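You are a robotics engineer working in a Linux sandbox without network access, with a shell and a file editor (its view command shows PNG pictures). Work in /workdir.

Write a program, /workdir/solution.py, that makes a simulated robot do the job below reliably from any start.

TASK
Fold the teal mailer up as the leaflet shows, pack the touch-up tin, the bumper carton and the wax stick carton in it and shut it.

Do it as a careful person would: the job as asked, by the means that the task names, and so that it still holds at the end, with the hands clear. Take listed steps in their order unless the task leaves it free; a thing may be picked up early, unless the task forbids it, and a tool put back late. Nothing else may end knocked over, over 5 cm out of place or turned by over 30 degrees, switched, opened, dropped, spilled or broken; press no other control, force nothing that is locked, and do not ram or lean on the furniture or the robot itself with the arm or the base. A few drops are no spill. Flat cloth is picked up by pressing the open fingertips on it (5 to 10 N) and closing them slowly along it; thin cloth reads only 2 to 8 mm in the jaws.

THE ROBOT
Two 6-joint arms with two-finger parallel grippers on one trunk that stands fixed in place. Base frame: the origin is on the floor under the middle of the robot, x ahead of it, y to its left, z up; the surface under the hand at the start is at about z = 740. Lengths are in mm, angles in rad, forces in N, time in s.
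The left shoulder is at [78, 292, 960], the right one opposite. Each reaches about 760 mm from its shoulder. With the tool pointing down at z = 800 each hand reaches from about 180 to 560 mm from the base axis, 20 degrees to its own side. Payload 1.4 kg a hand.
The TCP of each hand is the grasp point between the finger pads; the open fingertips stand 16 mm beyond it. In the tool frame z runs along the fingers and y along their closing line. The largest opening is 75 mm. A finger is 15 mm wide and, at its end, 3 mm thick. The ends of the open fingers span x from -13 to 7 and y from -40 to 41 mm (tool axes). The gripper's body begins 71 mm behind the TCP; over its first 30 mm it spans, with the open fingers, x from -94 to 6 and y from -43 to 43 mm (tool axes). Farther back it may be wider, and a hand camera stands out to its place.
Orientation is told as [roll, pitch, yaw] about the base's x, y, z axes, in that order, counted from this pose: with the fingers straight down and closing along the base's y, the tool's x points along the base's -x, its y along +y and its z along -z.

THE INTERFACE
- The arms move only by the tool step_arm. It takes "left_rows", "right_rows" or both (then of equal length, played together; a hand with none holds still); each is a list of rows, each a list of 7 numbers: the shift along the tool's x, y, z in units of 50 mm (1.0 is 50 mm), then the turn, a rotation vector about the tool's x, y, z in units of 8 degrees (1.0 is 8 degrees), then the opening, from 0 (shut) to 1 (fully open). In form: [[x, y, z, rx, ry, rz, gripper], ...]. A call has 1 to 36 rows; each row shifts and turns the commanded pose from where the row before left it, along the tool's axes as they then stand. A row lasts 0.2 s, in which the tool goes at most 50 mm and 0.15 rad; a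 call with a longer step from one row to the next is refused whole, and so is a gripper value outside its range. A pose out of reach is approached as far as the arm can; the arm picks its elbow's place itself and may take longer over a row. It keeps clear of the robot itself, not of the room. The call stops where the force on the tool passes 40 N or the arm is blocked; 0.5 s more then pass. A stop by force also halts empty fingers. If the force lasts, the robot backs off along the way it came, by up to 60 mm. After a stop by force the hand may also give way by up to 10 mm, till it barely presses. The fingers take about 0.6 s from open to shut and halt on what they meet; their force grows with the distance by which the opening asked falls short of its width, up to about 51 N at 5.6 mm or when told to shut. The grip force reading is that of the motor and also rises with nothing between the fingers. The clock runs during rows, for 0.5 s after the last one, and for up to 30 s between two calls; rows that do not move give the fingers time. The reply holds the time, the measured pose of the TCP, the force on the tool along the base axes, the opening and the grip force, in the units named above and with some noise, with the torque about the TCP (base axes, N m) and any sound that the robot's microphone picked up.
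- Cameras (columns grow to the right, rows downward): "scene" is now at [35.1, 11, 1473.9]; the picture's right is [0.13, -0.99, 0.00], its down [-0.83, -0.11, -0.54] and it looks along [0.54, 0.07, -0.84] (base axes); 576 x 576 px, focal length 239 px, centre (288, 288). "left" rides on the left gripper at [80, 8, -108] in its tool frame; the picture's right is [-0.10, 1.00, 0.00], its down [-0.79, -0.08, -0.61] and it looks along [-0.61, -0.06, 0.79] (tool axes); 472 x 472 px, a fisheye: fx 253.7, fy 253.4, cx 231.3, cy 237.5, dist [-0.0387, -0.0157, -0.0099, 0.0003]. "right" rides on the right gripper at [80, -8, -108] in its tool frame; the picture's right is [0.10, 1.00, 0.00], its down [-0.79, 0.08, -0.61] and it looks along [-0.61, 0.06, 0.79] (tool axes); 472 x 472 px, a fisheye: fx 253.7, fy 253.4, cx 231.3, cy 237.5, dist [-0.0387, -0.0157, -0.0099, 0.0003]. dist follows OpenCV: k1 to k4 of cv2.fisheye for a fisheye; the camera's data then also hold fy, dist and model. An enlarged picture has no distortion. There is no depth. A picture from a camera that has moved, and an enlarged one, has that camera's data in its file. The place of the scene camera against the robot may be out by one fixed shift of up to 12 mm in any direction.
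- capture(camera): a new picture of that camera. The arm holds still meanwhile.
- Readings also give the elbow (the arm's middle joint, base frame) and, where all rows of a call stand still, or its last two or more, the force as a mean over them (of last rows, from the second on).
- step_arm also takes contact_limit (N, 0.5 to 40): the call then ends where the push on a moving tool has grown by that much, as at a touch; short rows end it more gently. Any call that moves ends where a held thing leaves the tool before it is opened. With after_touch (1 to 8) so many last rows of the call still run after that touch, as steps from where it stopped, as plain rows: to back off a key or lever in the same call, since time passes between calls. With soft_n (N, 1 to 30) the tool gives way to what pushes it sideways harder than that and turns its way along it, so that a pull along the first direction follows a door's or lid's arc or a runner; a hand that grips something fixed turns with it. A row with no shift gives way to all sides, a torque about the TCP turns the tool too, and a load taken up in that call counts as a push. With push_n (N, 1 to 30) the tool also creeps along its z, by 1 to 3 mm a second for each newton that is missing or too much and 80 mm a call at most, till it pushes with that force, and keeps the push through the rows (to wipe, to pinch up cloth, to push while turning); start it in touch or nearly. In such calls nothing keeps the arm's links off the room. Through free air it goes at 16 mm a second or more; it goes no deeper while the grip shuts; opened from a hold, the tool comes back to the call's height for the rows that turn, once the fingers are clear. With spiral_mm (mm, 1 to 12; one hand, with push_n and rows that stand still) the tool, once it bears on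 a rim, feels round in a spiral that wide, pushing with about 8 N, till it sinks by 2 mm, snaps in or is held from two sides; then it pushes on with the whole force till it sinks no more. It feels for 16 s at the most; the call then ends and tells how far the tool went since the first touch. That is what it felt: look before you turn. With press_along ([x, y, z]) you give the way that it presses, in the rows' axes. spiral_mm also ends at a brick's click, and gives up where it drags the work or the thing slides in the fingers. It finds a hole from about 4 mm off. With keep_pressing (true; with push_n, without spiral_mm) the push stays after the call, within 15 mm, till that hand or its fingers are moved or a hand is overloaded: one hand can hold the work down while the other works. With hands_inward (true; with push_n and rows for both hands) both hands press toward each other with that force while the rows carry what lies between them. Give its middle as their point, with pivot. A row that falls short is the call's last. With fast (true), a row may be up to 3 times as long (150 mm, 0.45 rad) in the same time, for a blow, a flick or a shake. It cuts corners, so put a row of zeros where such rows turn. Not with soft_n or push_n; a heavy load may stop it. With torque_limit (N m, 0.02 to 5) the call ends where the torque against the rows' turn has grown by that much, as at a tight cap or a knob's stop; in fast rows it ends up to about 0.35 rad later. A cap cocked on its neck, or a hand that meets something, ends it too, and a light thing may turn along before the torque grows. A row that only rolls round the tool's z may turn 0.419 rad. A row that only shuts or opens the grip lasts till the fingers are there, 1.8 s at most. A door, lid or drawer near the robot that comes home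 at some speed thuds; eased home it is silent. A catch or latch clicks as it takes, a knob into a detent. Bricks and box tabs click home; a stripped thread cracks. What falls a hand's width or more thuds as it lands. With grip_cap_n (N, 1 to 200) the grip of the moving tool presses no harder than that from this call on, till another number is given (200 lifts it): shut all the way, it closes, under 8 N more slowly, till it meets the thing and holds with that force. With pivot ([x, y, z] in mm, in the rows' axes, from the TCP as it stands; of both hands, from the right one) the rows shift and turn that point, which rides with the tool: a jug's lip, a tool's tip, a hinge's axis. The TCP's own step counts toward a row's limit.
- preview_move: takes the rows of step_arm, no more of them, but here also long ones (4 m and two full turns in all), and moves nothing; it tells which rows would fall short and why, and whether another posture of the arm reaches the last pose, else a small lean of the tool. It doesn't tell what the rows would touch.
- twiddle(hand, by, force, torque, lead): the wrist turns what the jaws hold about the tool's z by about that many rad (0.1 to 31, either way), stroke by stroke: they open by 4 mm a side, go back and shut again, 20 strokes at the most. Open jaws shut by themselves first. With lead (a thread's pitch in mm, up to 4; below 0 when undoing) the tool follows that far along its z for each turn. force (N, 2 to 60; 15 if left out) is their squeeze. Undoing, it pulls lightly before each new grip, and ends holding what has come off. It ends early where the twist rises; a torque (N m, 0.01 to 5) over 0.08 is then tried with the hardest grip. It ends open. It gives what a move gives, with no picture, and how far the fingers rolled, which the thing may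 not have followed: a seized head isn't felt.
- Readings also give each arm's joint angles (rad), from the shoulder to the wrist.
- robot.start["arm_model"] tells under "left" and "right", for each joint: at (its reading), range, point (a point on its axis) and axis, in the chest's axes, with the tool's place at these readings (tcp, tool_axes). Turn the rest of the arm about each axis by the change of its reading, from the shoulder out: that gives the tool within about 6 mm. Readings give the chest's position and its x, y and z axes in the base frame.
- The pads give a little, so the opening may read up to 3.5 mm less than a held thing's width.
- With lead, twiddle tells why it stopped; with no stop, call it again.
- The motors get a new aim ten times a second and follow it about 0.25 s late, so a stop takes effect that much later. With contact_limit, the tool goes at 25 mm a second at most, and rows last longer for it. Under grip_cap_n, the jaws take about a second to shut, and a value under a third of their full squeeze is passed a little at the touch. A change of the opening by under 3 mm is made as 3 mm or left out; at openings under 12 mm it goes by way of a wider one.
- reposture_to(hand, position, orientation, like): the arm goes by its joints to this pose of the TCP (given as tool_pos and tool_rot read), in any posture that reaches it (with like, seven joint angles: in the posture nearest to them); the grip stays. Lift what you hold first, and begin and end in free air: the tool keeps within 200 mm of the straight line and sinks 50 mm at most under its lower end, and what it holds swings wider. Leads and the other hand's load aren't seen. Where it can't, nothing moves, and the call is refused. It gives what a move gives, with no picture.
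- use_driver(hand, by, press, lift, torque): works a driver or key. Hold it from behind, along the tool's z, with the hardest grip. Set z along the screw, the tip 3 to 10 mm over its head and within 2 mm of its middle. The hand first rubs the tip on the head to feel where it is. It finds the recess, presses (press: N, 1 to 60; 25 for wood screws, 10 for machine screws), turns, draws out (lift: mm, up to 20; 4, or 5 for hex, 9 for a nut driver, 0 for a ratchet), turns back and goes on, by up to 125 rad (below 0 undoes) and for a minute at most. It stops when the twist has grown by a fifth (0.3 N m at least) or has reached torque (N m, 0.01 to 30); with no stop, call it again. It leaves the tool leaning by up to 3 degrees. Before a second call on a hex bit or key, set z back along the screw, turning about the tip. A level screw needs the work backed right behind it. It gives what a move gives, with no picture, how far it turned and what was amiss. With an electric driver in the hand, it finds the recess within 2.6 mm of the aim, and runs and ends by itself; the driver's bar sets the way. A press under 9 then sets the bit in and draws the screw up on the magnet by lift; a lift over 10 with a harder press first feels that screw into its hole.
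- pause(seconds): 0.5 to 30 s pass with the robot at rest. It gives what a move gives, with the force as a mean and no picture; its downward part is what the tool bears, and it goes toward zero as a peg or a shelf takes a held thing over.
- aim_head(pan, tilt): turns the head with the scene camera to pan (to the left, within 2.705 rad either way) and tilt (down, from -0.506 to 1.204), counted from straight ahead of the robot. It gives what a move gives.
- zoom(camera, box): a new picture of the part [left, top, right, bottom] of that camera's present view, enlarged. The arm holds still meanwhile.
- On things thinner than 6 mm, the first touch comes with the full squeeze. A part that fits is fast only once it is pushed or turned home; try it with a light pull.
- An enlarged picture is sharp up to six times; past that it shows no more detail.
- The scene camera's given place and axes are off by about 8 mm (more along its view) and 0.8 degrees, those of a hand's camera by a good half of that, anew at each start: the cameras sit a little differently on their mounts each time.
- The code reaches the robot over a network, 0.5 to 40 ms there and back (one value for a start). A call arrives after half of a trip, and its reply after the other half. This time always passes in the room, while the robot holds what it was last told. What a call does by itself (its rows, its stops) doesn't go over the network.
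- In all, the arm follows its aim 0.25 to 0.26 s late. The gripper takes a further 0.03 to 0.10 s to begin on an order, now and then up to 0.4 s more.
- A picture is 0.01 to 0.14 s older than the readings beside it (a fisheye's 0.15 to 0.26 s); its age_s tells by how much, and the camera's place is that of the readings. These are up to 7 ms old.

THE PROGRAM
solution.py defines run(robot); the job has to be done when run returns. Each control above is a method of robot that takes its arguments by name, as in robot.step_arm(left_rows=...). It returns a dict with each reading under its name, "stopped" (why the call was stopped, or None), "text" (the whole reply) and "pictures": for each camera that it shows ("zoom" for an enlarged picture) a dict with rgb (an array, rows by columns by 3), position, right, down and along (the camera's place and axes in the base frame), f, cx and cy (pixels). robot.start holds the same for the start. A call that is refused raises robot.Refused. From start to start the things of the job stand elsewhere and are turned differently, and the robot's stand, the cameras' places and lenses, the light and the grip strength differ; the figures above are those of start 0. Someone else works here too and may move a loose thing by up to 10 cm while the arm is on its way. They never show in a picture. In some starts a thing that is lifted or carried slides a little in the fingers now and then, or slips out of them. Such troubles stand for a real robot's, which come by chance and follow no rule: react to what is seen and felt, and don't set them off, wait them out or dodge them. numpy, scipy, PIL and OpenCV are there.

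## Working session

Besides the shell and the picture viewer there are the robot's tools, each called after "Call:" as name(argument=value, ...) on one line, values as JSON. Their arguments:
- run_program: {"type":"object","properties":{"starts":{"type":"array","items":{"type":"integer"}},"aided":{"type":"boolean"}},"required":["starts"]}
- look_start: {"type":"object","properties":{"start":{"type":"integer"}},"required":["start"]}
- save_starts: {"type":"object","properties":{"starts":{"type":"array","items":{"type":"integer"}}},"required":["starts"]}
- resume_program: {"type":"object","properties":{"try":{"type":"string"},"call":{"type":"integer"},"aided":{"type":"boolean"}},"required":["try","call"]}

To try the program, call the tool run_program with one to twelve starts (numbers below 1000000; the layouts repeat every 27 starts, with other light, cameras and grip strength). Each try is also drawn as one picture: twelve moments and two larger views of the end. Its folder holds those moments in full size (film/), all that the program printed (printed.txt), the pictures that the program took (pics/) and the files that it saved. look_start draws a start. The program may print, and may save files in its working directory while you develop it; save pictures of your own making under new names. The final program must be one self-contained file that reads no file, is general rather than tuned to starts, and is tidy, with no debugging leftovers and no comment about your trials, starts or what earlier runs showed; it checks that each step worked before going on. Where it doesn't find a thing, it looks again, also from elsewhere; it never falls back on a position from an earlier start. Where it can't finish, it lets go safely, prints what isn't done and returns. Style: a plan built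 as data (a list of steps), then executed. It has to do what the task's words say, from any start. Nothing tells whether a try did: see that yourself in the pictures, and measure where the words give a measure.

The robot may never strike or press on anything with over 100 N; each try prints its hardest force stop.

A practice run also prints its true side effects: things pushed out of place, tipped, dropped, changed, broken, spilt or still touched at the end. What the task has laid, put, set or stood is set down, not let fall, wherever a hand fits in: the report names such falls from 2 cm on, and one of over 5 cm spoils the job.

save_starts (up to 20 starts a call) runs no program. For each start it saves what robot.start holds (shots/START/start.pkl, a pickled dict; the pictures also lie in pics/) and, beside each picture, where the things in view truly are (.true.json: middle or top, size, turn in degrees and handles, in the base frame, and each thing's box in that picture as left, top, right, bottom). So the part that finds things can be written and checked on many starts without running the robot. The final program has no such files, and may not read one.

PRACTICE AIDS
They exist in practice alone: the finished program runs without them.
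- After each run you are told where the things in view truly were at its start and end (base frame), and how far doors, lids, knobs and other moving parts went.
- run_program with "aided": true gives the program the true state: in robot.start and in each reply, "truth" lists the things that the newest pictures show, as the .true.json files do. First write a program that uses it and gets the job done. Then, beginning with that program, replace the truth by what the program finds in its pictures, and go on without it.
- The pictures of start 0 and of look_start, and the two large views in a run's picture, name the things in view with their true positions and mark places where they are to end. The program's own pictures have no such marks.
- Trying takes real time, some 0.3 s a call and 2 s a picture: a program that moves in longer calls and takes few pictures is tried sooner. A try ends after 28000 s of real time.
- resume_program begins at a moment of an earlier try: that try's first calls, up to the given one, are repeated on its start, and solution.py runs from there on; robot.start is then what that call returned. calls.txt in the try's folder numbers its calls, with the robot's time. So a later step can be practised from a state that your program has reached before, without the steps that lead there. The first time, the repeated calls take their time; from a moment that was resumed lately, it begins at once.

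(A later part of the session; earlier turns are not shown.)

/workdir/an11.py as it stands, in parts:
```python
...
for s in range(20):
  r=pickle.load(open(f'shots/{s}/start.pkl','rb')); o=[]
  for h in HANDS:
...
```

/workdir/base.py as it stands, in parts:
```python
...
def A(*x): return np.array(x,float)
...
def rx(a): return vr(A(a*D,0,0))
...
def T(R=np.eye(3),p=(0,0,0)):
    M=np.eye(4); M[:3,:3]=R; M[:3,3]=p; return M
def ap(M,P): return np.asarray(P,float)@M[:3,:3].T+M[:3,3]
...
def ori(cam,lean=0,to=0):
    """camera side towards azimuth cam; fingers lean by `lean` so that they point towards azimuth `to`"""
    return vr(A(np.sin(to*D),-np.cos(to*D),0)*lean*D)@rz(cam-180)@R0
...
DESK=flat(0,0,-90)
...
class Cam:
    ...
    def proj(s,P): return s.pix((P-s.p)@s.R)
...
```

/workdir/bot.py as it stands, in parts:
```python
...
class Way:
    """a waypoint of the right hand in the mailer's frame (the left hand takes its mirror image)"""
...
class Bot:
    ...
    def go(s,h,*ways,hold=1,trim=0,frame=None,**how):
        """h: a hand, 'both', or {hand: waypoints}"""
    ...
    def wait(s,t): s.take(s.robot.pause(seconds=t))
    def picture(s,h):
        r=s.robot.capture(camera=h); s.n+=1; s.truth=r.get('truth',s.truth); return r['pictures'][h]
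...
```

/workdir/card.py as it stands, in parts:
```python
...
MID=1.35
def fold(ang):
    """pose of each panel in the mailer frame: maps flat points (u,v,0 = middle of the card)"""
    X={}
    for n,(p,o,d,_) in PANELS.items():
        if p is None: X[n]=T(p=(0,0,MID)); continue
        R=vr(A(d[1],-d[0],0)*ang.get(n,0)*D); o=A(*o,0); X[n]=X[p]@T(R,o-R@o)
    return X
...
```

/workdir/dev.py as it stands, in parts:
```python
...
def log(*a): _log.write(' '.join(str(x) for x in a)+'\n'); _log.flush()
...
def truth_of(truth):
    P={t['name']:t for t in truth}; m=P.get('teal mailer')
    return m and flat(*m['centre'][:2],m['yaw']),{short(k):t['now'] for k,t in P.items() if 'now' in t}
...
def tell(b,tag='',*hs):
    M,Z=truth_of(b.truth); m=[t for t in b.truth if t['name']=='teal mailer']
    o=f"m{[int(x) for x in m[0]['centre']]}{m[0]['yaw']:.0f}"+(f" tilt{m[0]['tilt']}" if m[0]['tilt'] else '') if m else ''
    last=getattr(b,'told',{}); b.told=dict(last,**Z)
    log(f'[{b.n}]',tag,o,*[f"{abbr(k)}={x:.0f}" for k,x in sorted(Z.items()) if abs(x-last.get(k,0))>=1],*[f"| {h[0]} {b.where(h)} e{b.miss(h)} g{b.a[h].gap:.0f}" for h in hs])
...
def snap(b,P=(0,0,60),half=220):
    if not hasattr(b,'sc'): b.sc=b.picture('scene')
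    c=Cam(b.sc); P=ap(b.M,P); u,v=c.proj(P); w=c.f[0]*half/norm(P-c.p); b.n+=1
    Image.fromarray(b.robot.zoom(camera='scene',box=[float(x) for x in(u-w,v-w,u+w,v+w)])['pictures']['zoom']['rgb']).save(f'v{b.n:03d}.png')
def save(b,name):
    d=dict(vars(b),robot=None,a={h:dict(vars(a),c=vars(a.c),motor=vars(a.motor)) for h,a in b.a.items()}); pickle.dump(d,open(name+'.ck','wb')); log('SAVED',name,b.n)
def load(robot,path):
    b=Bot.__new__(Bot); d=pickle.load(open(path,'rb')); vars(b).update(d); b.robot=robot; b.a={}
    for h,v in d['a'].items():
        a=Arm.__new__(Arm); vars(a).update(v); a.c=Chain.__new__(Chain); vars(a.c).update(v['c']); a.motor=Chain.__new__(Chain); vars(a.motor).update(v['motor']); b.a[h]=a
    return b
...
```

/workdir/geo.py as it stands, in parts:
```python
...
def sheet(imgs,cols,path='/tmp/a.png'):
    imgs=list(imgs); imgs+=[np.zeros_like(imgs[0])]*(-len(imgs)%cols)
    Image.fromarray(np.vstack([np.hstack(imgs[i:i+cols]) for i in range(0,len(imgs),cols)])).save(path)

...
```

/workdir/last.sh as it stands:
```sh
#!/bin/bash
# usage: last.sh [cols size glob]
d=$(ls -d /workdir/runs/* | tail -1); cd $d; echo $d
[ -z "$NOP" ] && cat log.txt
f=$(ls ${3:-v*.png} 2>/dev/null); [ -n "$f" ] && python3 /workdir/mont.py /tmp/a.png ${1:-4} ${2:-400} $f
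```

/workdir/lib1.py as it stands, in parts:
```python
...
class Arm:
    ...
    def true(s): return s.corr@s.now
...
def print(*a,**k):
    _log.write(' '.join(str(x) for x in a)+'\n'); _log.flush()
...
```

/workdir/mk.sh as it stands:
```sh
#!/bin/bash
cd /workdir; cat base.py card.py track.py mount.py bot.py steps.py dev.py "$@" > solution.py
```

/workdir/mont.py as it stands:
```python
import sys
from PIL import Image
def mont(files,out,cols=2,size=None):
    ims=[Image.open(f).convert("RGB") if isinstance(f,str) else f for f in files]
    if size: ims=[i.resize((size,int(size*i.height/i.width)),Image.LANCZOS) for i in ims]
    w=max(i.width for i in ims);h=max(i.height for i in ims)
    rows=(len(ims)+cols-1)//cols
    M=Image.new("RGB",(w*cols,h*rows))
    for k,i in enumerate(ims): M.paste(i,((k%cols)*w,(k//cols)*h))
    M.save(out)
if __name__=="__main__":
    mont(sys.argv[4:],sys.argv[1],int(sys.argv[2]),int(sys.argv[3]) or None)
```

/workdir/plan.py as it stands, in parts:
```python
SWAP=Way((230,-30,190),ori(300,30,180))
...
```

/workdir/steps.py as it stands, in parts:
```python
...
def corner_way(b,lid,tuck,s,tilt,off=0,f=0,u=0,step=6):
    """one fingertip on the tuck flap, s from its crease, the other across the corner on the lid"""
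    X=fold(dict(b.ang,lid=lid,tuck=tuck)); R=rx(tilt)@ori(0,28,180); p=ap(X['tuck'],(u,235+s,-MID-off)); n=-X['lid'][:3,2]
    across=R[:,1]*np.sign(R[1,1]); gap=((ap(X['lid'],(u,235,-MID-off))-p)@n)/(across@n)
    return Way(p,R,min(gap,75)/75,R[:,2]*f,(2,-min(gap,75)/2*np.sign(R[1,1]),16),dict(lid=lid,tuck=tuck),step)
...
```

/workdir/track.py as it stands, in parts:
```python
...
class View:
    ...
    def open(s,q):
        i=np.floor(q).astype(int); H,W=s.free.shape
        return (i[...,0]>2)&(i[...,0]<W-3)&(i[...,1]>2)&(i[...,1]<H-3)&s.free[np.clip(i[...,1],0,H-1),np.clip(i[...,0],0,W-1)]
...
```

```bash
cd /workdir && ./last.sh 5 340
```

```text
/workdir/runs/080_start0
== leftwing
UNREACH right 9 [ 14.5  39.3  47.4  85.   49.  -73. ]
[404] see r tuck 237 0.49 [ 5.7 -5.  -0.6] lid:4/-1 lo:87/90
[408] holding m[402, -3, 742]-85 lid=2 tuck=1 | r [ 52.4  50.3 187.5] e[ 2.4 -1.1 -4.2] g2
[410] see l wing 206 0.69 [2.  4.7 0.4]
[410] over m[402, -3, 742]-85 | l [185.5  74.6 157.1] e[-1.5 -3.8 -4.2] g0
[413] 50 m[399, -5, 742]-83 lw=52 | l [122.3  18.5 124.1] e[-0.9 -7.3 -5.4] g0
[415] 100 m[400, -5, 742]-83 lw=101 | l [ 89.2  11.2 125.4] e[-1.6 -3.1 -3.6] g0
[417] 160 m[400, -4, 742]-84 lw=166 | l [ 50.8  34.8 128.4] e[-0.2  1.4 -1.5] g0
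[420] see l rest 354 0.75 [-0.9  1.2  0.4]
[420] rest m[401, -5, 742]-84 lw=95
SAVED leftwing 423
== rightwing
[425] see l tuck 265 0.57 [1.5 2.9 1.2] tuck:3/1 lw:93/95
[429] holding m[399, -4, 742]-84 | l [ 51.9  52.  187. ] e[ 1.9 -1.9 -4.8] g2
UNREACH right 11 [ -3.2  61.7  43.9  85.   31.6 -21.7]
[431] see r wing 235 0.83 [ 0.4  2.  -0.1] lw:93/95
[431] over m[399, -3, 742]-84 | r [180.8  74.4 159.9] e[-3.3 -4.9 -0.3] g0
[434] 50 m[396, -2, 741]-85 rw=50 | r [122.   20.  128.3] e[-1.2 -5.6 -1.7] g0
[436] 100 m[396, -2, 742]-85 rw=100 | r [ 88.5  10.6 128.4] e[-2.3 -3.5 -1.3] g0
[438] 160 m[396, -2, 741]-85 rw=170 | r [ 49.3  35.  132.9] e[-1.7  1.7  2.6] g0
[441] see r rest 366 0.8 [-1.4  1.   2. ]
[441] rest m[397, -2, 741]-85 rw=98
SAVED rightwing 442
== tuck
[444] 25 m[396, -1, 743]-85 tilt2 lid=6 tuck=14 | l [ 53.8  45.  185.3] e[  3.8 -13.7  -5.5] g2
[446] 55 m[396, -1, 750]-86 tilt8 lid=7 tuck=46 | l [ 53.5  59.  183.5] e[ 3.5 -4.9 -3.4] g2
[448] 80 m[397, -1, 756]-85 tilt15 tuck=72 | l [ 52.5  75.7 178.6] e[ 2.5  0.8 -2.5] g2
[450] 98 m[398, -1, 758]-85 tilt17 tuck=88 | l [ 52.7  82.6 175.4] e[ 2.7 -0.6 -0.2] g2
[454] see l rest 294 0.67 [-3.4  0.6  2.8] tuck:52/48 lid:7/1
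[454] rest m[399, -6, 741]-86 lid=1 tuck=48
SAVED tuck 455
== shut
[457] see r corner 120 0.82 [-5.7 -0.7 -4.2] tuck:55/58 lid:5/3
[459] (8, 70, 44, 0) m[399, -6, 741]-86 lid=6 tuck=74 | r [ -3.4   2.1 189.9] e[-3.4 -1.2 -0.8] g41
[462] (16, 85, 44, 0) m[399, -6, 741]-86 lid=11 tuck=86 | r [ -5.5 -13.2 172.8] e[-5.5 -0.4  2.5] g47
[465] (24, 98, 42, 0) m[399, -6, 741]-86 lid=15 tuck=95 | r [ -5.8 -17.6 161.8] e[-5.8  2.9 10.5] g47
[468] (32, 108, 40, 2) m[399, -6, 741]-86 lid=21 tuck=104 | r [ -6.  -21.9 148.3] e[-6.   3.  12.8] g45
[471] (45, 113, 38, 10) m[400, -6, 741]-86 lid=36 tuck=110 | r [ -6.5 -34.1 125.8] e[-6.5 -0.6 10.5] g44
!! 473 stopped in row 6 (right hand): the held thing left the tool
[475] (57, 113, 36, 20) m[405, -4, 741]-86 lid=48 tuck=112 | r [ -8.6 -37.5 106.4] e[-8.6  3.   9.1] g43
[478] (63, 110, 34, 26) m[406, -4, 741]-86 lid=55 | r [ -8.9 -40.   95.9] e[-8.9  4.3  6.8] g42
!! 480 stopped in row 4 (right hand): the held thing left the tool
[482] (68, 105, 32, 30) m[407, -4, 741]-86 lid=59 | r [ -9.  -41.1  91.5] e[-9.   7.1  9. ] g39
SAVED shut 483
```

View /tmp/a.png

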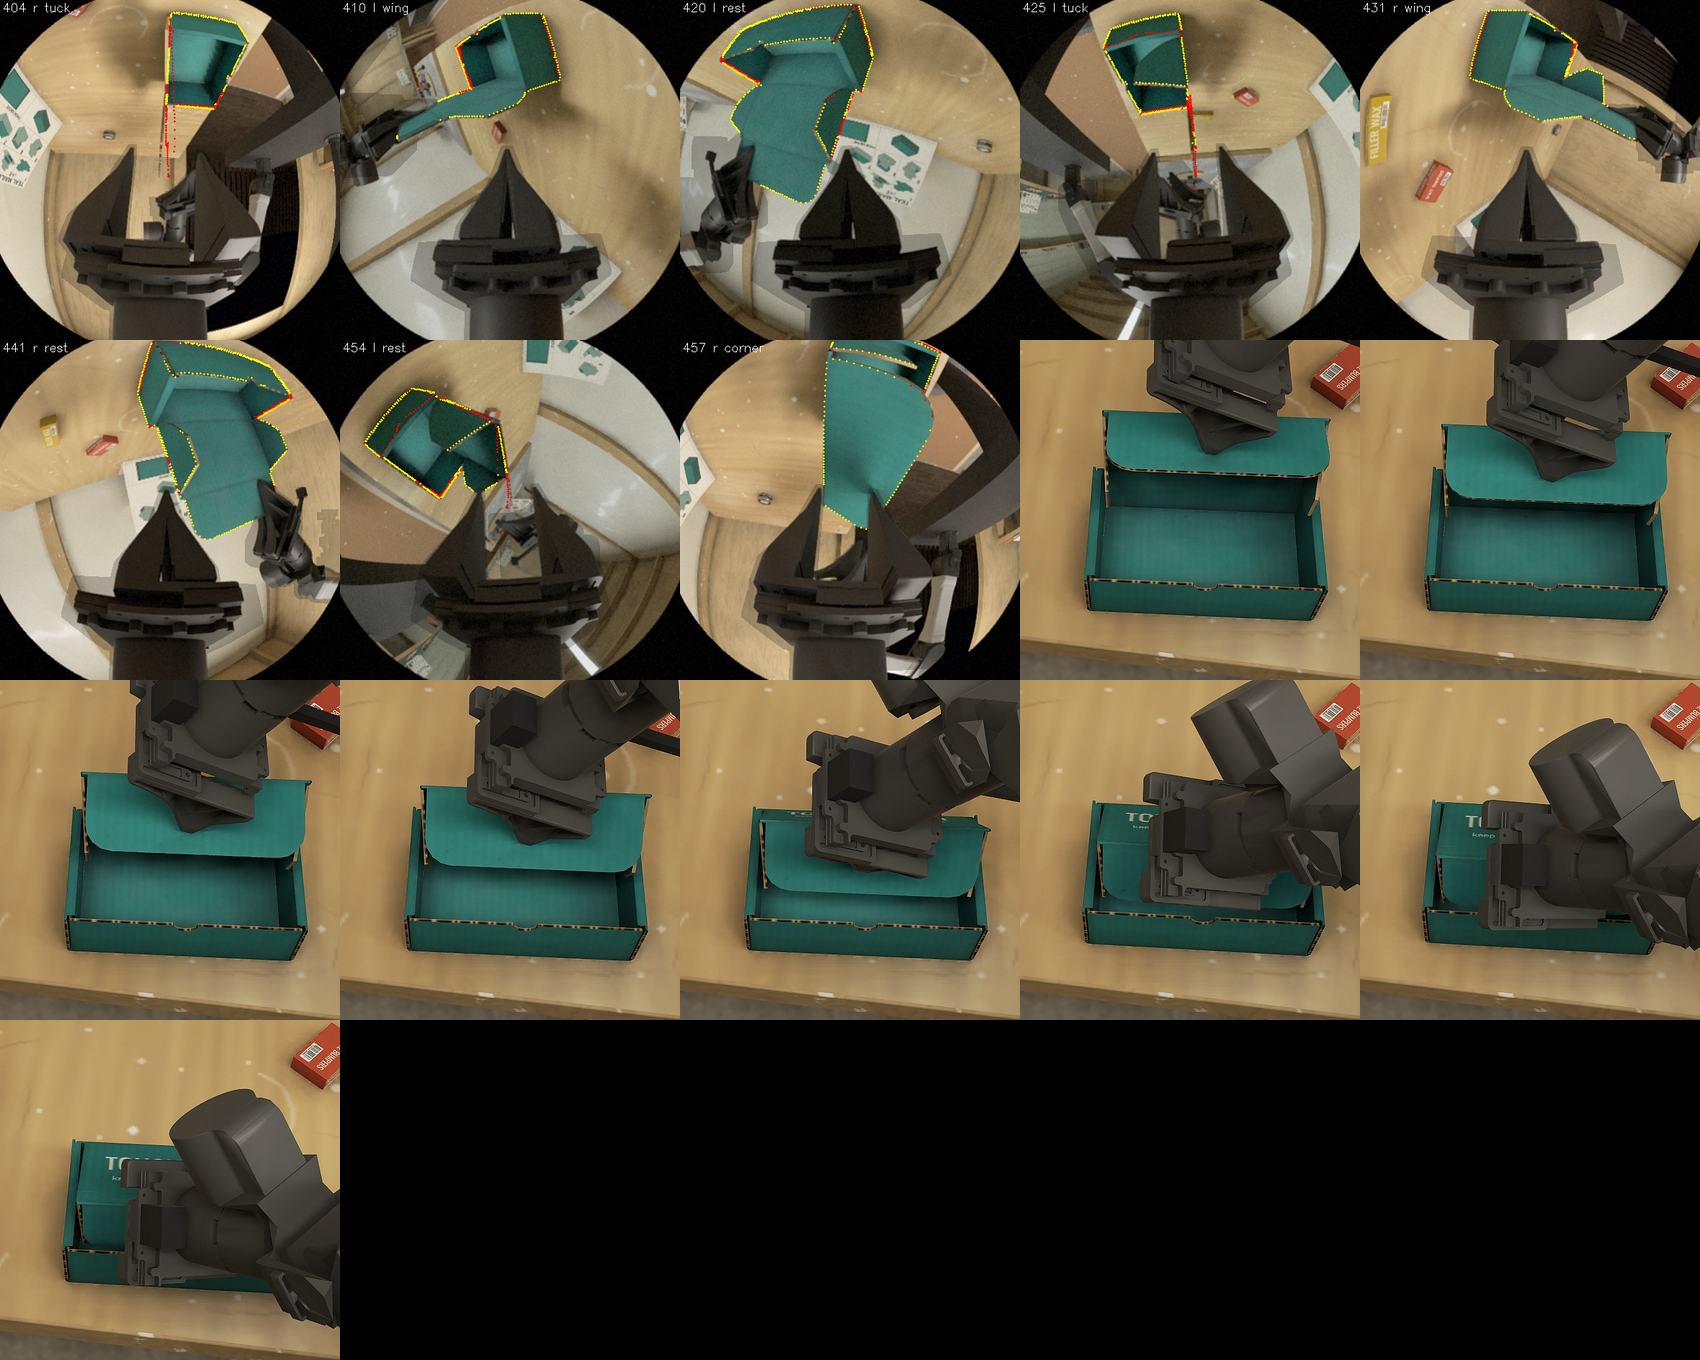

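```bash
cd /workdir; cat > e28.py <<'E'
def main(robot):
    b=load(robot,'/workdir/runs/080_start0/shut.ck'); h='right'; b.M=b.M@T(p=(-2,8,0))
    b.go(h,corner_way(b,68,108,32,30,f=6),hold=3); b.picture(h); tell(b,'deeper',h)
    def L(lid,tilt,gap,f,off=0):
        R=rx(tilt)@ori(0,28,180); X=fold(dict(b.ang,lid=lid))['lid']
        return Way(ap(X,(0,200,-MID-off)),R,gap/75,X[:3,2]*f,(2,gap/2*np.sign(R[1,1]),16),step=5)
    b.go(h,L(66,25,50,5),L(68,15,70,5),hold=2); b.picture(h); tell(b,'opened',h); snap(b,(0,0,70),150)
    for lid,f in((76,6),(84,6),(90,6),(92,8),(93,12)):
        b.go(h,L(lid,5,70,f),hold=3); b.picture(h); tell(b,lid,h)
    b.wait(3)
    b.go(h,L(90,5,70,4),L(90,5,70,0),L(90,5,70,0,10),L(90,5,70,0,60),hold=3); b.picture(h); tell(b,'off',h); b.go(h,SWAP); b.wait(10); b.picture(h); tell(b,'off',h); snap(b,(0,0,70),150); log(truth_of(b.truth)[1])
E
./mk.sh plan.py e28.py
```

```text
(no output)
```

Call:
resume_program(try="080_start0", call=483, aided=true)

```text
start 0: the program ran to its end; ended at 766 s after 22 calls; force stops 0; side effects: none; picture: runs/081_start0/film.png
truly, at the start (base frame, mm): teal mailer middle [440.0, 57.0, 741.0], turned -71.0 degrees; touch-up tin middle [645.0, 437.0, 751.0], turned 155.0 degrees; teal mailer inside top [444.0, 58.0, 743.0], turned -71.0 degrees; bumper carton middle [640.0, -152.0, 750.0], turned 142.0 degrees; wax stick carton middle [466.0, -243.0, 749.0], turned 179.0 degrees; teal mailer right front ear middle [397.0, -91.0, 741.0], turned to -0.0 degrees (shut 90.0, open 0.0); teal mailer front wall middle [355.0, 26.0, 741.0], turned to 0.0 degrees (shut 90.0, open 0.0); teal mailer left front ear middle [314.0, 145.0, 741.0], turned to -0.0 degrees (shut 90.0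, open 0.0); teal mailer right outer wall middle [486.0, -74.0, 741.0], turned to -0.0 degrees (shut 90.0, open 0.0); teal mailer right wall top middle [498.0, -109.0, 741.0], turned to 0.0 degrees (shut 90.0, open 0.0); teal mailer left wall top middle [382.0, 222.0, 741.0], turned to 0.0 degrees (shut 90.0, open 0.0); teal mailer left outer wall middle [394.0, 187.0, 741.0], turned to -0.0 degrees (shut 90.0, open 0.0); teal mailer left inner wall middle [369.0, 258.0, 741.0], turned to 0.0 degrees (shut 90.0, open 0.0); teal mailer right inner wall middle [511.0, -144.0, 741.0], turned to 0.0 degrees (shut 90.0, open 0.0); teal mailer left back ear middle [483.0, 204.0, 741.0], turned to 0.0 degrees (shut 90.0, open 0.0); teal mailer right back ear middle [566.0, -32.0, 741.0], turned to 0.0 degrees (shut 90.0, open 0.0)
truly, at the end (base frame, mm): teal mailer middle [399.0, -15.0, 741.0], turned -86.0 degrees; teal mailer inside top [403.0, -15.0, 743.0], turned -86.0 degrees; bumper carton middle [640.0, -152.0, 750.0], turned 142.0 degrees; wax stick carton middle [516.0, -248.0, 749.0], turned 174.0 degrees; teal mailer right wall top middle [405.0, -115.0, 811.0], turned to 81.4 degrees (shut 90.0, open 0.0); teal mailer left wall top middle [392.0, 85.0, 811.0], turned to 81.1 degrees (shut 90.0, open 0.0); teal mailer right outer wall middle [405.0, -118.0, 776.0], turned to 89.7 degrees (shut 90.0, open 0.0); teal mailer right inner wall middle [405.0, -111.0, 778.0], turned to 97.9 degrees (shut 90.0, open 0.0); teal mailer right front ear middle [373.0, -117.0, 775.0], turned to 89.5 degrees (shut 90.0, open 0.0); teal mailer right lid wing middle [406.0, -103.0, 783.0], turned to 97.3 degrees (shut 90.0, open 0.0); teal mailer left outer wall middle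 [392.0, 88.0, 776.0], turned to 89.7 degrees (shut 90.0, open 0.0); teal mailer left front ear middle [361.0, 83.0, 775.0], turned to 89.5 degrees (shut 90.0, open 0.0); teal mailer right back ear middle [436.0, -113.0, 774.0], turned to 89.5 degrees (shut 90.0, open 0.0); teal mailer left inner wall middle [393.0, 81.0, 778.0], turned to 98.2 degrees (shut 90.0, open 0.0); teal mailer left lid wing middle [395.0, 75.0, 783.0], turned to 95.2 degrees (shut 90.0, open 0.0); teal mailer lid middle [399.0, -15.0, 808.0], turned to 91.5 degrees (shut 90.0, open 0.0)
truly, parts that move: teal mailer right front ear turns from 90 (shut) to 0 (open) degrees: -0 at the start, -0 to 89.5 on the way, 89.5 at the end; teal mailer front wall turns from 90 (shut) to 0 (open) degrees: 0 at the start, 0 to 89.5 on the way, 89.4 at the end; teal mailer left front ear turns from 90 (shut) to 0 (open) degrees: -0 at the start, -0 to 89.5 on the way, 89.5 at the end; teal mailer right outer wall turns from 90 (shut) to 0 (open) degrees: -0 at the start, -0 to 89.7 on the way, 89.7 at the end; teal mailer right wall top turns from 90 (shut) to 0 (open) degrees: 0 at the start, 0 to 81.4 on the way, 81.4 at the end; teal mailer left wall top turns from 90 (shut) to 0 (open) degrees: 0 at the start, 0 to 81.1 on the way, 81.1 at the end; teal mailer left outer wall turns from 90 (shut) to 0 (open) degrees: -0 at the start, -0 to 89.7 on the way, 89.7 at the end; teal mailer left inner wall turns from 90 (shut) to 0 (open) degrees: 0 at the start, 0 to 98.3 on the way, 98.2 at the end
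```

```bash
cd /workdir && ./last.sh 2 500
```

```text
/workdir/runs/081_start0
[485] deeper m[415, 3, 741]-86 | r [-11.2 -39.5  90.2] e[-11.2   7.    8. ] g39
[487] opened m[403, -10, 741]-86 lid=76 tuck=101 | r [  3.1 -24.1  88.8] e[  3.1 -14.6 -12.4] g70
[490] 76 m[398, -15, 741]-86 lid=86 tuck=93 | r [  7.4 -31.5  75.6] e[  7.4 -18.3 -15.9] g70
[492] 84 m[398, -15, 741]-86 lid=91 tuck=88 | r [  5.9 -33.9  68.2] e[  5.9 -18.4 -13.2] g70
[494] 90 m[398, -15, 741]-86 | r [  5.9 -33.3  67.5] e[  5.9 -17.1  -6.1] g69
[496] 92 m[398, -15, 741]-86 | r [  5.9 -33.1  67. ] e[  5.9 -16.9  -4. ] g69
[498] 93 m[398, -15, 741]-86 | r [  6.6 -33.5  66.2] e[  6.6 -17.2  -3.5] g69
[501] off m[399, -15, 741]-86 | r [ -1.6 -15.7 134.9] e[-1.6 -1.1  1.3] g70
[504] off m[399, -15, 741]-86 | r [232.2 -29.7 192. ] e[2.2 0.3 2. ] g70
{'right top': 81.4, 'left top': 81.1, 'right outer': 89.7, 'right inner': 97.9, 'right front ear': 89.5, 'right wing': 97.3, 'left outer': 89.7, 'left front ear': 89.5, 'right back ear': 89.5, 'left inner': 98.2, 'left wing': 95.2, 'lid': 91.5}
```

View /tmp/a.png

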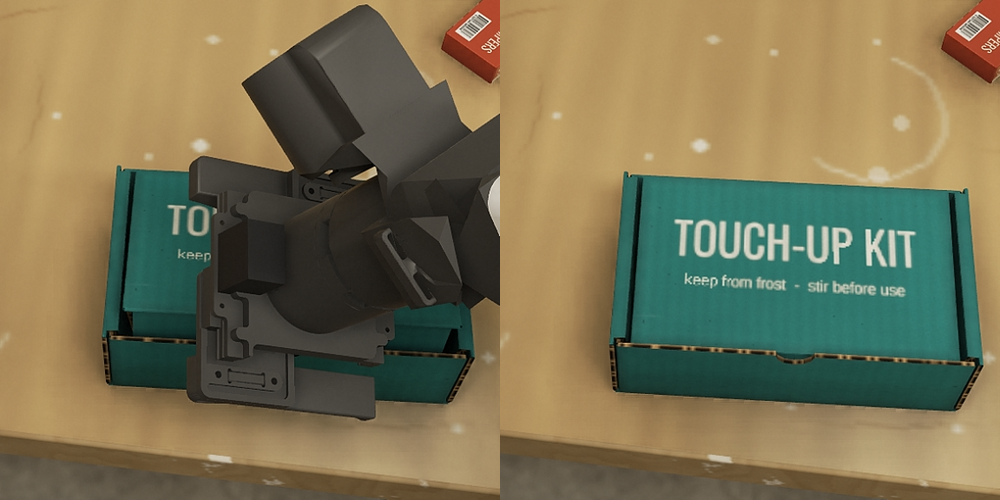

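```bash
cd /workdir; cp e28.py e28_close.py; cat > e29.py <<'E'
def main(robot):
    b=Bot(robot); out={'start':robot.start}
    b.go('both',Way((430,210,210),ori(270,10,60)),frame=DESK,hold=3)
    out['scene']=robot.capture(camera='scene'); c=Cam(out['scene']['pictures']['scene']); u,v=c.proj(A(450,0,740))
    out['zoom']=robot.zoom(camera='scene',box=[float(x) for x in(u-190,v-190,u+190,v+190)])
    pickle.dump(out,open('survey.pkl','wb'))
E
./mk.sh e29.py
```

```text
(no output)
```

Call:
save_starts(starts=[20,21,22,23,24,25,26])

```text
shots/20: start.pkl, pics/000_scene.true.json, pics/000_right.true.json, pics/000_left.true.json
shots/21: start.pkl, pics/000_scene.true.json, pics/000_right.true.json, pics/000_left.true.json
shots/22: start.pkl, pics/000_scene.true.json, pics/000_right.true.json, pics/000_left.true.json
shots/23: start.pkl, pics/000_scene.true.json, pics/000_right.true.json, pics/000_left.true.json
shots/24: start.pkl, pics/000_scene.true.json, pics/000_right.true.json, pics/000_left.true.json
shots/25: start.pkl, pics/000_scene.true.json, pics/000_right.true.json, pics/000_left.true.json
shots/26: start.pkl, pics/000_scene.true.json, pics/000_right.true.json, pics/000_left.true.json
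```

Call:
run_program(starts=[5,9,18], aided=true)

```text
start 5: the program ran to its end; ended at 5 s after 3 calls; force stops 0; side effects: none; picture: runs/083_start5/film.png
truly, at the start (base frame, mm): teal mailer middle [317.0, 143.0, 741.0], turned -59.0 degrees; touch-up tin middle [342.0, 491.0, 751.0], turned 169.0 degrees; teal mailer inside top [320.0, 145.0, 743.0], turned -59.0 degrees; bumper carton middle [548.0, 14.0, 750.0], turned 15.0 degrees; wax stick carton middle [410.0, -204.0, 749.0], turned -118.0 degrees; teal mailer right front ear middle [304.0, -11.0, 741.0], turned to -0.0 degrees (shut 90.0, open 0.0); teal mailer front wall middle [239.0, 96.0, 741.0], turned to 0.0 degrees (shut 90.0, open 0.0); teal mailer left back ear middle [330.0, 296.0, 741.0], turned to 0.0 degrees (shut 90.0, open 0.0); teal mailer left outer wall middle [246.0, 261.0, 741.0], turned to -0.0 degrees (shut 90.0, open 0.0); teal mailer right outer wall middle [387.0, 24.0, 741.0], turned to -0.0 degrees (shut 90.0, open 0.0); teal mailer left wall top middle [227.0, 294.0, 741.0], turned to 0.0 degrees (shut 90.0, open 0.0); teal mailer right wall top middle [406.0, -8.0, 741.0], turned to 0.0 degrees (shut 90.0, open 0.0); teal mailer left inner wall middle [208.0, 326.0, 741.0], turned to 0.0 degrees (shut 90.0, open 0.0); teal mailer right inner wall middle [426.0, -40.0, 741.0], turned to 0.0 degrees (shut 90.0, open 0.0); teal mailer back wall middle [395.0, 189.0, 741.0], turned to -0.0 degrees (shut 90.0, open 0.0); teal mailer left front ear middle [176.0, 204.0, 741.0], turned to -0.0 degrees (shut 90.0, open 0.0)
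truly, at the end (base frame, mm): teal mailer middle [317.0, 143.0, 741.0], turned -59.0 degrees; touch-up tin middle [342.0, 491.0, 751.0], turned 169.0 degrees; teal mailer inside top [320.0, 145.0, 743.0], turned -59.0 degrees; bumper carton middle [548.0, 14.0, 750.0], turned 15.0 degrees; wax stick carton middle [410.0, -204.0, 749.0], turned -118.0 degrees; teal mailer left inner wall middle [208.0, 326.0, 741.0], turned to 0.0 degrees (shut 90.0, open 0.0); teal mailer left wall top middle [227.0, 294.0, 741.0], turned to 0.0 degrees (shut 90.0, open 0.0); teal mailer left outer wall middle [246.0, 261.0, 741.0], turned to -0.0 degrees (shut 90.0, open 0.0); teal mailer left back ear middle [330.0, 296.0, 741.0], turned to 0.0 degrees (shut 90.0, open 0.0); teal mailer left lid wing middle [412.0, 336.0, 741.0], turned to 0.0 degrees (shut 90.0, open 0.0); teal mailer left front ear middle [176.0, 204.0, 741.0], turned to -0.0 degrees (shut 90.0, open 0.0); teal mailer back wall middle [395.0, 189.0, 741.0], turned to -0.0 degrees (shut 90.0, open 0.0); teal mailer lid middle [472.0, 235.0, 741.0], turned to -0.0 degrees (shut 90.0, open 0.0); teal mailer front wall middle [239.0, 96.0, 741.0], turned to 0.0 degrees (shut 90.0, open 0.0); teal mailer tuck flap middle [546.0, 279.0, 741.0], turned to -0.0 degrees (shut 90.0, open 0.0)
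truly, parts that move: teal mailer right front ear turns from 90 (shut) to 0 (open) degrees: -0 at the start, -0 to -0 on the way, -0 at the end; teal mailer front wall turns from 90 (shut) to 0 (open) degrees: 0 at the start, 0 to 0 on the way, 0 at the end; teal mailer left back ear turns from 90 (shut) to 0 (open) degrees: 0 at the start, 0 to 0 on the way, 0 at the end; teal mailer left outer wall turns from 90 (shut) to 0 (open) degrees: -0 at the start, -0 to -0 on the way, -0 at the end; teal mailer right outer wall turns from 90 (shut) to 0 (open) degrees: -0 at the start, -0 to -0 on the way, -0 at the end; teal mailer left wall top turns from 90 (shut) to 0 (open) degrees: 0 at the start, 0 to 0 on the way, 0 at the end; teal mailer right wall top turns from 90 (shut) to 0 (open) degrees: 0 at the start, 0 to 0 on the way, 0 at the end; teal mailer left inner wall turns from 90 (shut) to 0 (open) degrees: 0 at the start, 0 to 0 on the way, 0 at the end

start 9: the program ran to its end; ended at 4 s after 3 calls; force stops 0; side effects: none; picture: runs/083_start9/film.png
truly, at the start (base frame, mm): teal mailer middle [257.0, 43.0, 741.0], turned -77.0 degrees; touch-up tin middle [395.0, 390.0, 751.0], turned 66.0 degrees; teal mailer inside top [261.0, 44.0, 743.0], turned -77.0 degrees; bumper carton middle [407.0, -277.0, 750.0], turned -168.0 degrees; wax stick carton middle [563.0, -113.0, 749.0], turned -24.0 degrees; teal mailer right outer wall middle [289.0, -91.0, 741.0], turned to -0.0 degrees (shut 90.0, open 0.0); teal mailer right wall top middle [297.0, -128.0, 741.0], turned to 0.0 degrees (shut 90.0, open 0.0); teal mailer right back ear middle [373.0, -58.0, 741.0], turned to 0.0 degrees (shut 90.0, open 0.0); teal mailer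 right inner wall middle [306.0, -164.0, 741.0], turned to 0.0 degrees (shut 90.0, open 0.0); teal mailer left back ear middle [315.0, 186.0, 741.0], turned to 0.0 degrees (shut 90.0, open 0.0); teal mailer right front ear middle [199.0, -99.0, 741.0], turned to -0.0 degrees (shut 90.0, open 0.0); teal mailer back wall middle [346.0, 64.0, 741.0], turned to -0.0 degrees (shut 90.0, open 0.0); teal mailer left outer wall middle [225.0, 177.0, 741.0], turned to -0.0 degrees (shut 90.0, open 0.0); teal mailer right lid wing middle [460.0, -30.0, 741.0], turned to 0.0 degrees (shut 90.0, open 0.0); teal mailer left lid wing middle [405.0, 199.0, 741.0], turned to 0.0 degrees (shut 90.0, open 0.0); teal mailer left wall top middle [216.0, 214.0, 741.0], turned to 0.0 degrees (shut 90.0, open 0.0)
truly, at the end (base frame, mm): teal mailer middle [257.0, 43.0, 741.0], turned -77.0 degrees; touch-up tin middle [395.0, 390.0, 751.0], turned 66.0 degrees; teal mailer inside top [261.0, 44.0, 743.0], turned -77.0 degrees; bumper carton middle [407.0, -277.0, 750.0], turned -168.0 degrees; wax stick carton middle [563.0, -113.0, 749.0], turned -24.0 degrees; teal mailer left inner wall middle [208.0, 251.0, 741.0], turned to 0.0 degrees (shut 90.0, open 0.0); teal mailer left wall top middle [216.0, 214.0, 741.0], turned to 0.0 degrees (shut 90.0, open 0.0); teal mailer left outer wall middle [225.0, 177.0, 741.0], turned to -0.0 degrees (shut 90.0, open 0.0); teal mailer left back ear middle [315.0, 186.0, 741.0], turned to 0.0 degrees (shut 90.0, open 0.0); teal mailer left front ear middle [141.0, 144.0, 741.0], turned to -0.0 degrees (shut 90.0, open 0.0); teal mailer left lid wing middle [405.0, 199.0, 741.0], turned to 0.0 degrees (shut 90.0, open 0.0); teal mailer right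 inner wall middle [306.0, -164.0, 741.0], turned to 0.0 degrees (shut 90.0, open 0.0); teal mailer right wall top middle [297.0, -128.0, 741.0], turned to 0.0 degrees (shut 90.0, open 0.0); teal mailer right front ear middle [199.0, -99.0, 741.0], turned to -0.0 degrees (shut 90.0, open 0.0); teal mailer right outer wall middle [289.0, -91.0, 741.0], turned to -0.0 degrees (shut 90.0, open 0.0); teal mailer back wall middle [346.0, 64.0, 741.0], turned to -0.0 degrees (shut 90.0, open 0.0)
truly, parts that move: teal mailer right outer wall turns from 90 (shut) to 0 (open) degrees: -0 at the start, -0 to -0 on the way, -0 at the end; teal mailer right wall top turns from 90 (shut) to 0 (open) degrees: 0 at the start, 0 to 0 on the way, 0 at the end; teal mailer right back ear turns from 90 (shut) to 0 (open) degrees: 0 at the start, 0 to 0 on the way, 0 at the end; teal mailer right inner wall turns from 90 (shut) to 0 (open) degrees: 0 at the start, 0 to 0 on the way, 0 at the end; teal mailer left back ear turns from 90 (shut) to 0 (open) degrees: 0 at the start, 0 to 0 on the way, 0 at the end; teal mailer right front ear turns from 90 (shut) to 0 (open) degrees: -0 at the start, -0 to -0 on the way, -0 at the end; teal mailer back wall turns from 90 (shut) to 0 (open) degrees: -0 at the start, -0 to -0 on the way, -0 at the end; teal mailer left outer wall turns from 90 (shut) to 0 (open) degrees: -0 at the start, -0 to -0 on the way, -0 at the end

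start 18: the program ran to its end; ended at 5 s after 3 calls; force stops 0; side effects: none; picture: runs/083_start18/film.png
truly, at the start (base frame, mm): teal mailer middle [329.0, -120.0, 741.0], turned -120.0 degrees; touch-up tin middle [567.0, 55.0, 751.0], turned -89.0 degrees; teal mailer inside top [332.0, -122.0, 743.0], turned -120.0 degrees; bumper carton middle [267.0, -418.0, 750.0], turned 179.0 degrees; wax stick carton middle [528.0, -467.0, 749.0], turned -91.0 degrees; teal mailer front wall middle [250.0, -74.0, 741.0], turned to 0.0 degrees (shut 90.0, open 0.0); teal mailer left front ear middle [315.0, 33.0, 741.0], turned to -0.0 degrees (shut 90.0, open 0.0); teal mailer left outer wall middle [398.0, -1.0, 741.0], turned to -0.0 degrees (shut 90.0, open 0.0); teal mailer left wall top middle [418.0, 32.0, 741.0], turned to 0.0 degrees (shut 90.0, open 0.0); teal mailer right front ear middle [188.0, -183.0, 741.0], turned to -0.0 degrees (shut 90.0, open 0.0); teal mailer back wall middle [407.0, -166.0, 741.0], turned to -0.0 degrees (shut 90.0, open 0.0); teal mailer left inner wall middle [436.0, 64.0, 741.0], turned to 0.0 degrees (shut 90.0, open 0.0); teal mailer right inner wall middle [221.0, -304.0, 741.0], turned to 0.0 degrees (shut 90.0, open 0.0); teal mailer right wall top middle [240.0, -272.0, 741.0], turned to 0.0 degrees (shut 90.0, open 0.0); teal mailer left back ear middle [469.0, -57.0, 741.0], turned to 0.0 degrees (shut 90.0, open 0.0); teal mailer right outer wall middle [259.0, -239.0, 741.0], turned to -0.0 degrees (shut 90.0, open 0.0)
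truly, at the end (base frame, mm): teal mailer middle [329.0, -120.0, 741.0], turned -120.0 degrees; touch-up tin middle [567.0, 55.0, 751.0], turned -89.0 degrees; teal mailer inside top [332.0, -122.0, 743.0], turned -120.0 degrees; bumper carton middle [267.0, -418.0, 750.0], turned 179.0 degrees; wax stick carton middle [528.0, -467.0, 749.0], turned -91.0 degrees; teal mailer right inner wall middle [221.0, -304.0, 741.0], turned to 0.0 degrees (shut 90.0, open 0.0); teal mailer right wall top middle [240.0, -272.0, 741.0], turned to 0.0 degrees (shut 90.0, open 0.0); teal mailer right outer wall middle [259.0, -239.0, 741.0], turned to -0.0 degrees (shut 90.0, open 0.0); teal mailer right back ear middle [343.0, -273.0, 741.0], turned to 0.0 degrees (shut 90.0, open 0.0); teal mailer right lid wing middle [425.0, -313.0, 741.0], turned to 0.0 degrees (shut 90.0, open 0.0); teal mailer right front ear middle [188.0, -183.0, 741.0], turned to -0.0 degrees (shut 90.0, open 0.0); teal mailer back wall middle [407.0, -166.0, 741.0], turned to -0.0 degrees (shut 90.0, open 0.0); teal mailer lid middle [484.0, -211.0, 741.0], turned to -0.0 degrees (shut 90.0, open 0.0); teal mailer front wall middle [250.0, -74.0, 741.0], turned to 0.0 degrees (shut 90.0, open 0.0); teal mailer tuck flap middle [558.0, -255.0, 741.0], turned to -0.0 degrees (shut 90.0, open 0.0)
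truly, parts that move: teal mailer front wall turns from 90 (shut) to 0 (open) degrees: 0 at the start, 0 to 0 on the way, 0 at the end; teal mailer left front ear turns from 90 (shut) to 0 (open) degrees: -0 at the start, -0 to -0 on the way, -0 at the end; teal mailer left outer wall turns from 90 (shut) to 0 (open) degrees: -0 at the start, -0 to -0 on the way, -0 at the end; teal mailer left wall top turns from 90 (shut) to 0 (open) degrees: 0 at the start, 0 to 0 on the way, 0 at the end; teal mailer right front ear turns from 90 (shut) to 0 (open) degrees: -0 at the start, -0 to -0 on the way, -0 at the end; teal mailer back wall turns from 90 (shut) to 0 (open) degrees: -0 at the start, -0 to -0 on the way, -0 at the end; teal mailer left inner wall turns from 90 (shut) to 0 (open) degrees: 0 at the start, 0 to 0 on the way, 0 at the end; teal mailer right inner wall turns from 90 (shut) to 0 (open) degrees: 0 at the start, 0 to 0 on the way, 0 at the end
```

```bash
cd /workdir; ls runs | tail -3; python3 - <<'E'
import json,pickle,glob,numpy as np
from PIL import Image
for s in range(20,27):
    t=json.load(open(f'shots/{s}/pics/000_scene.true.json')); t=t if isinstance(t,list) else t['things']
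    print(s,*[f"{x['name'][:3]} {[int(c) for c in x['centre'][:2]]} {x['yaw']:.0f}" for x in t if 'now' not in x and 'centre' in x])
Image.fromarray(np.hstack([pickle.load(open(f,'rb'))['zoom']['pictures']['zoom']['rgb'] for f in sorted(glob.glob('runs/*/survey.pkl'))])).save('/tmp/a.png')
E
```

```text
083_start18
083_start5
083_start9
20 tea [279, -126] -65 tou [456, 215] -76 bum [485, -425] -151 wax [366, -481] 103
21 tea [431, 47] -67 tou [493, 323] 144 bum [600, -279] 153 wax [647, -384] -83
22 tea [393, -101] -78 tou [611, 172] -11 bum [514, -396] -78 wax [601, -294] 129
23 tea [365, 33] -60 tou [550, 309] -63 bum [332, -443] 75 wax [463, -291] -8
24 tea [254, 54] -100 tou [521, 254] 54 bum [402, -210] 1 wax [487, -387] -123
25 tea [361, -50] -59 tou [373, 447] 52 bum [599, -245] 46 wax [435, -354] 150
26 tea [328, 41] -61 tou [552, 319] 9 bum [270, -249] -1 wax [538, -117] -97
```

View /tmp/a.png

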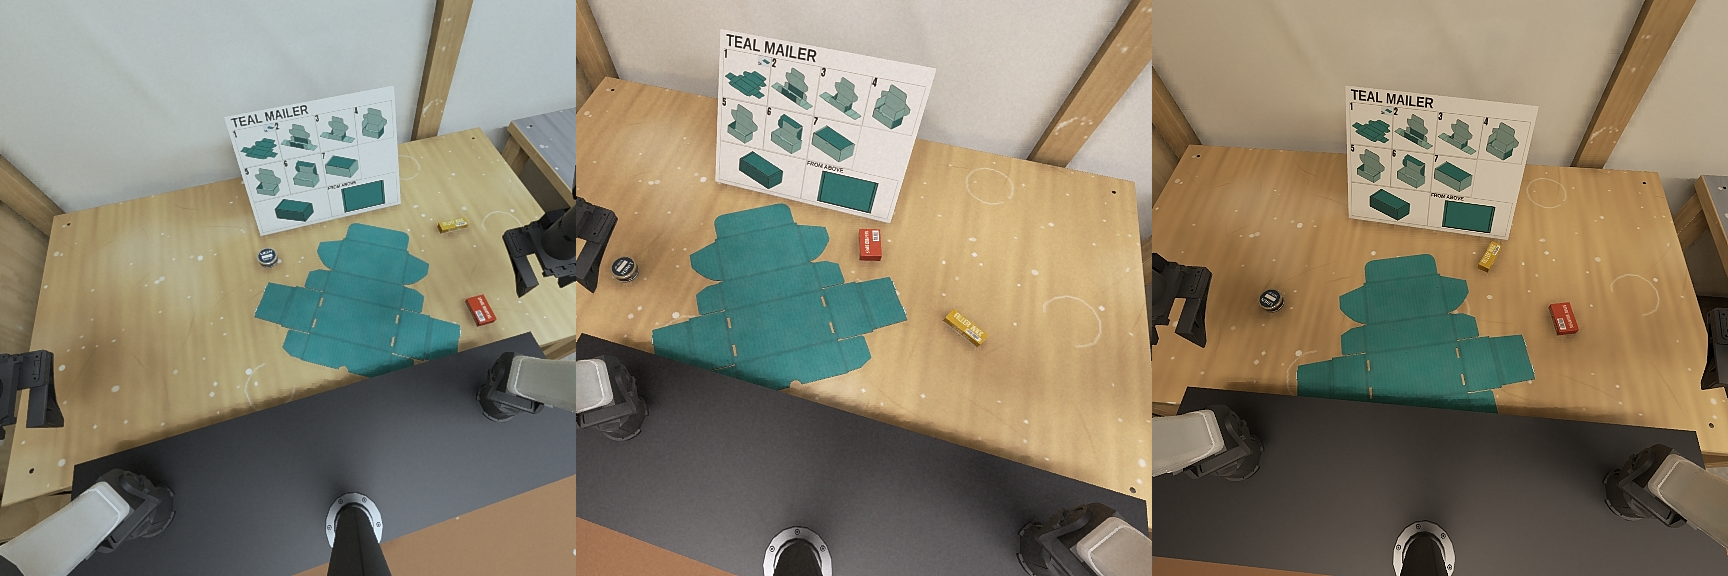

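```bash
cd /workdir && cat > an17.py <<'E'
from geo import *
ims=[]
for s in range(27):
    pic=pickle.load(open(f'shots/{s}/start.pkl','rb'))['pictures']['scene']; c=Cam(pic); k=4
    x,y=np.meshgrid(np.arange(950,100,-k),np.arange(750,-750,-k),indexing='ij'); q=c.proj(np.stack([x,y,0*x+740.],-1)).astype(np.float32)
    im=cv2.remap(pic['rgb'],q[...,0]-.5,q[...,1]-.5,cv2.INTER_LINEAR); P=lambda x,y:(int((750-y)/k),int((950-x)/k))
    for X in(283,626): cv2.line(im,P(X,100),P(X,-100),(255,0,255),1)
    for Y in(400,-400): cv2.circle(im,P(480,Y),11,(0,0,255),1)
    cv2.putText(im,str(s),(3,20),0,.7,(255,0,0),2); ims.append(im)
sheet(ims,5)
E
python3 an17.py
```

```text
(no output)
```

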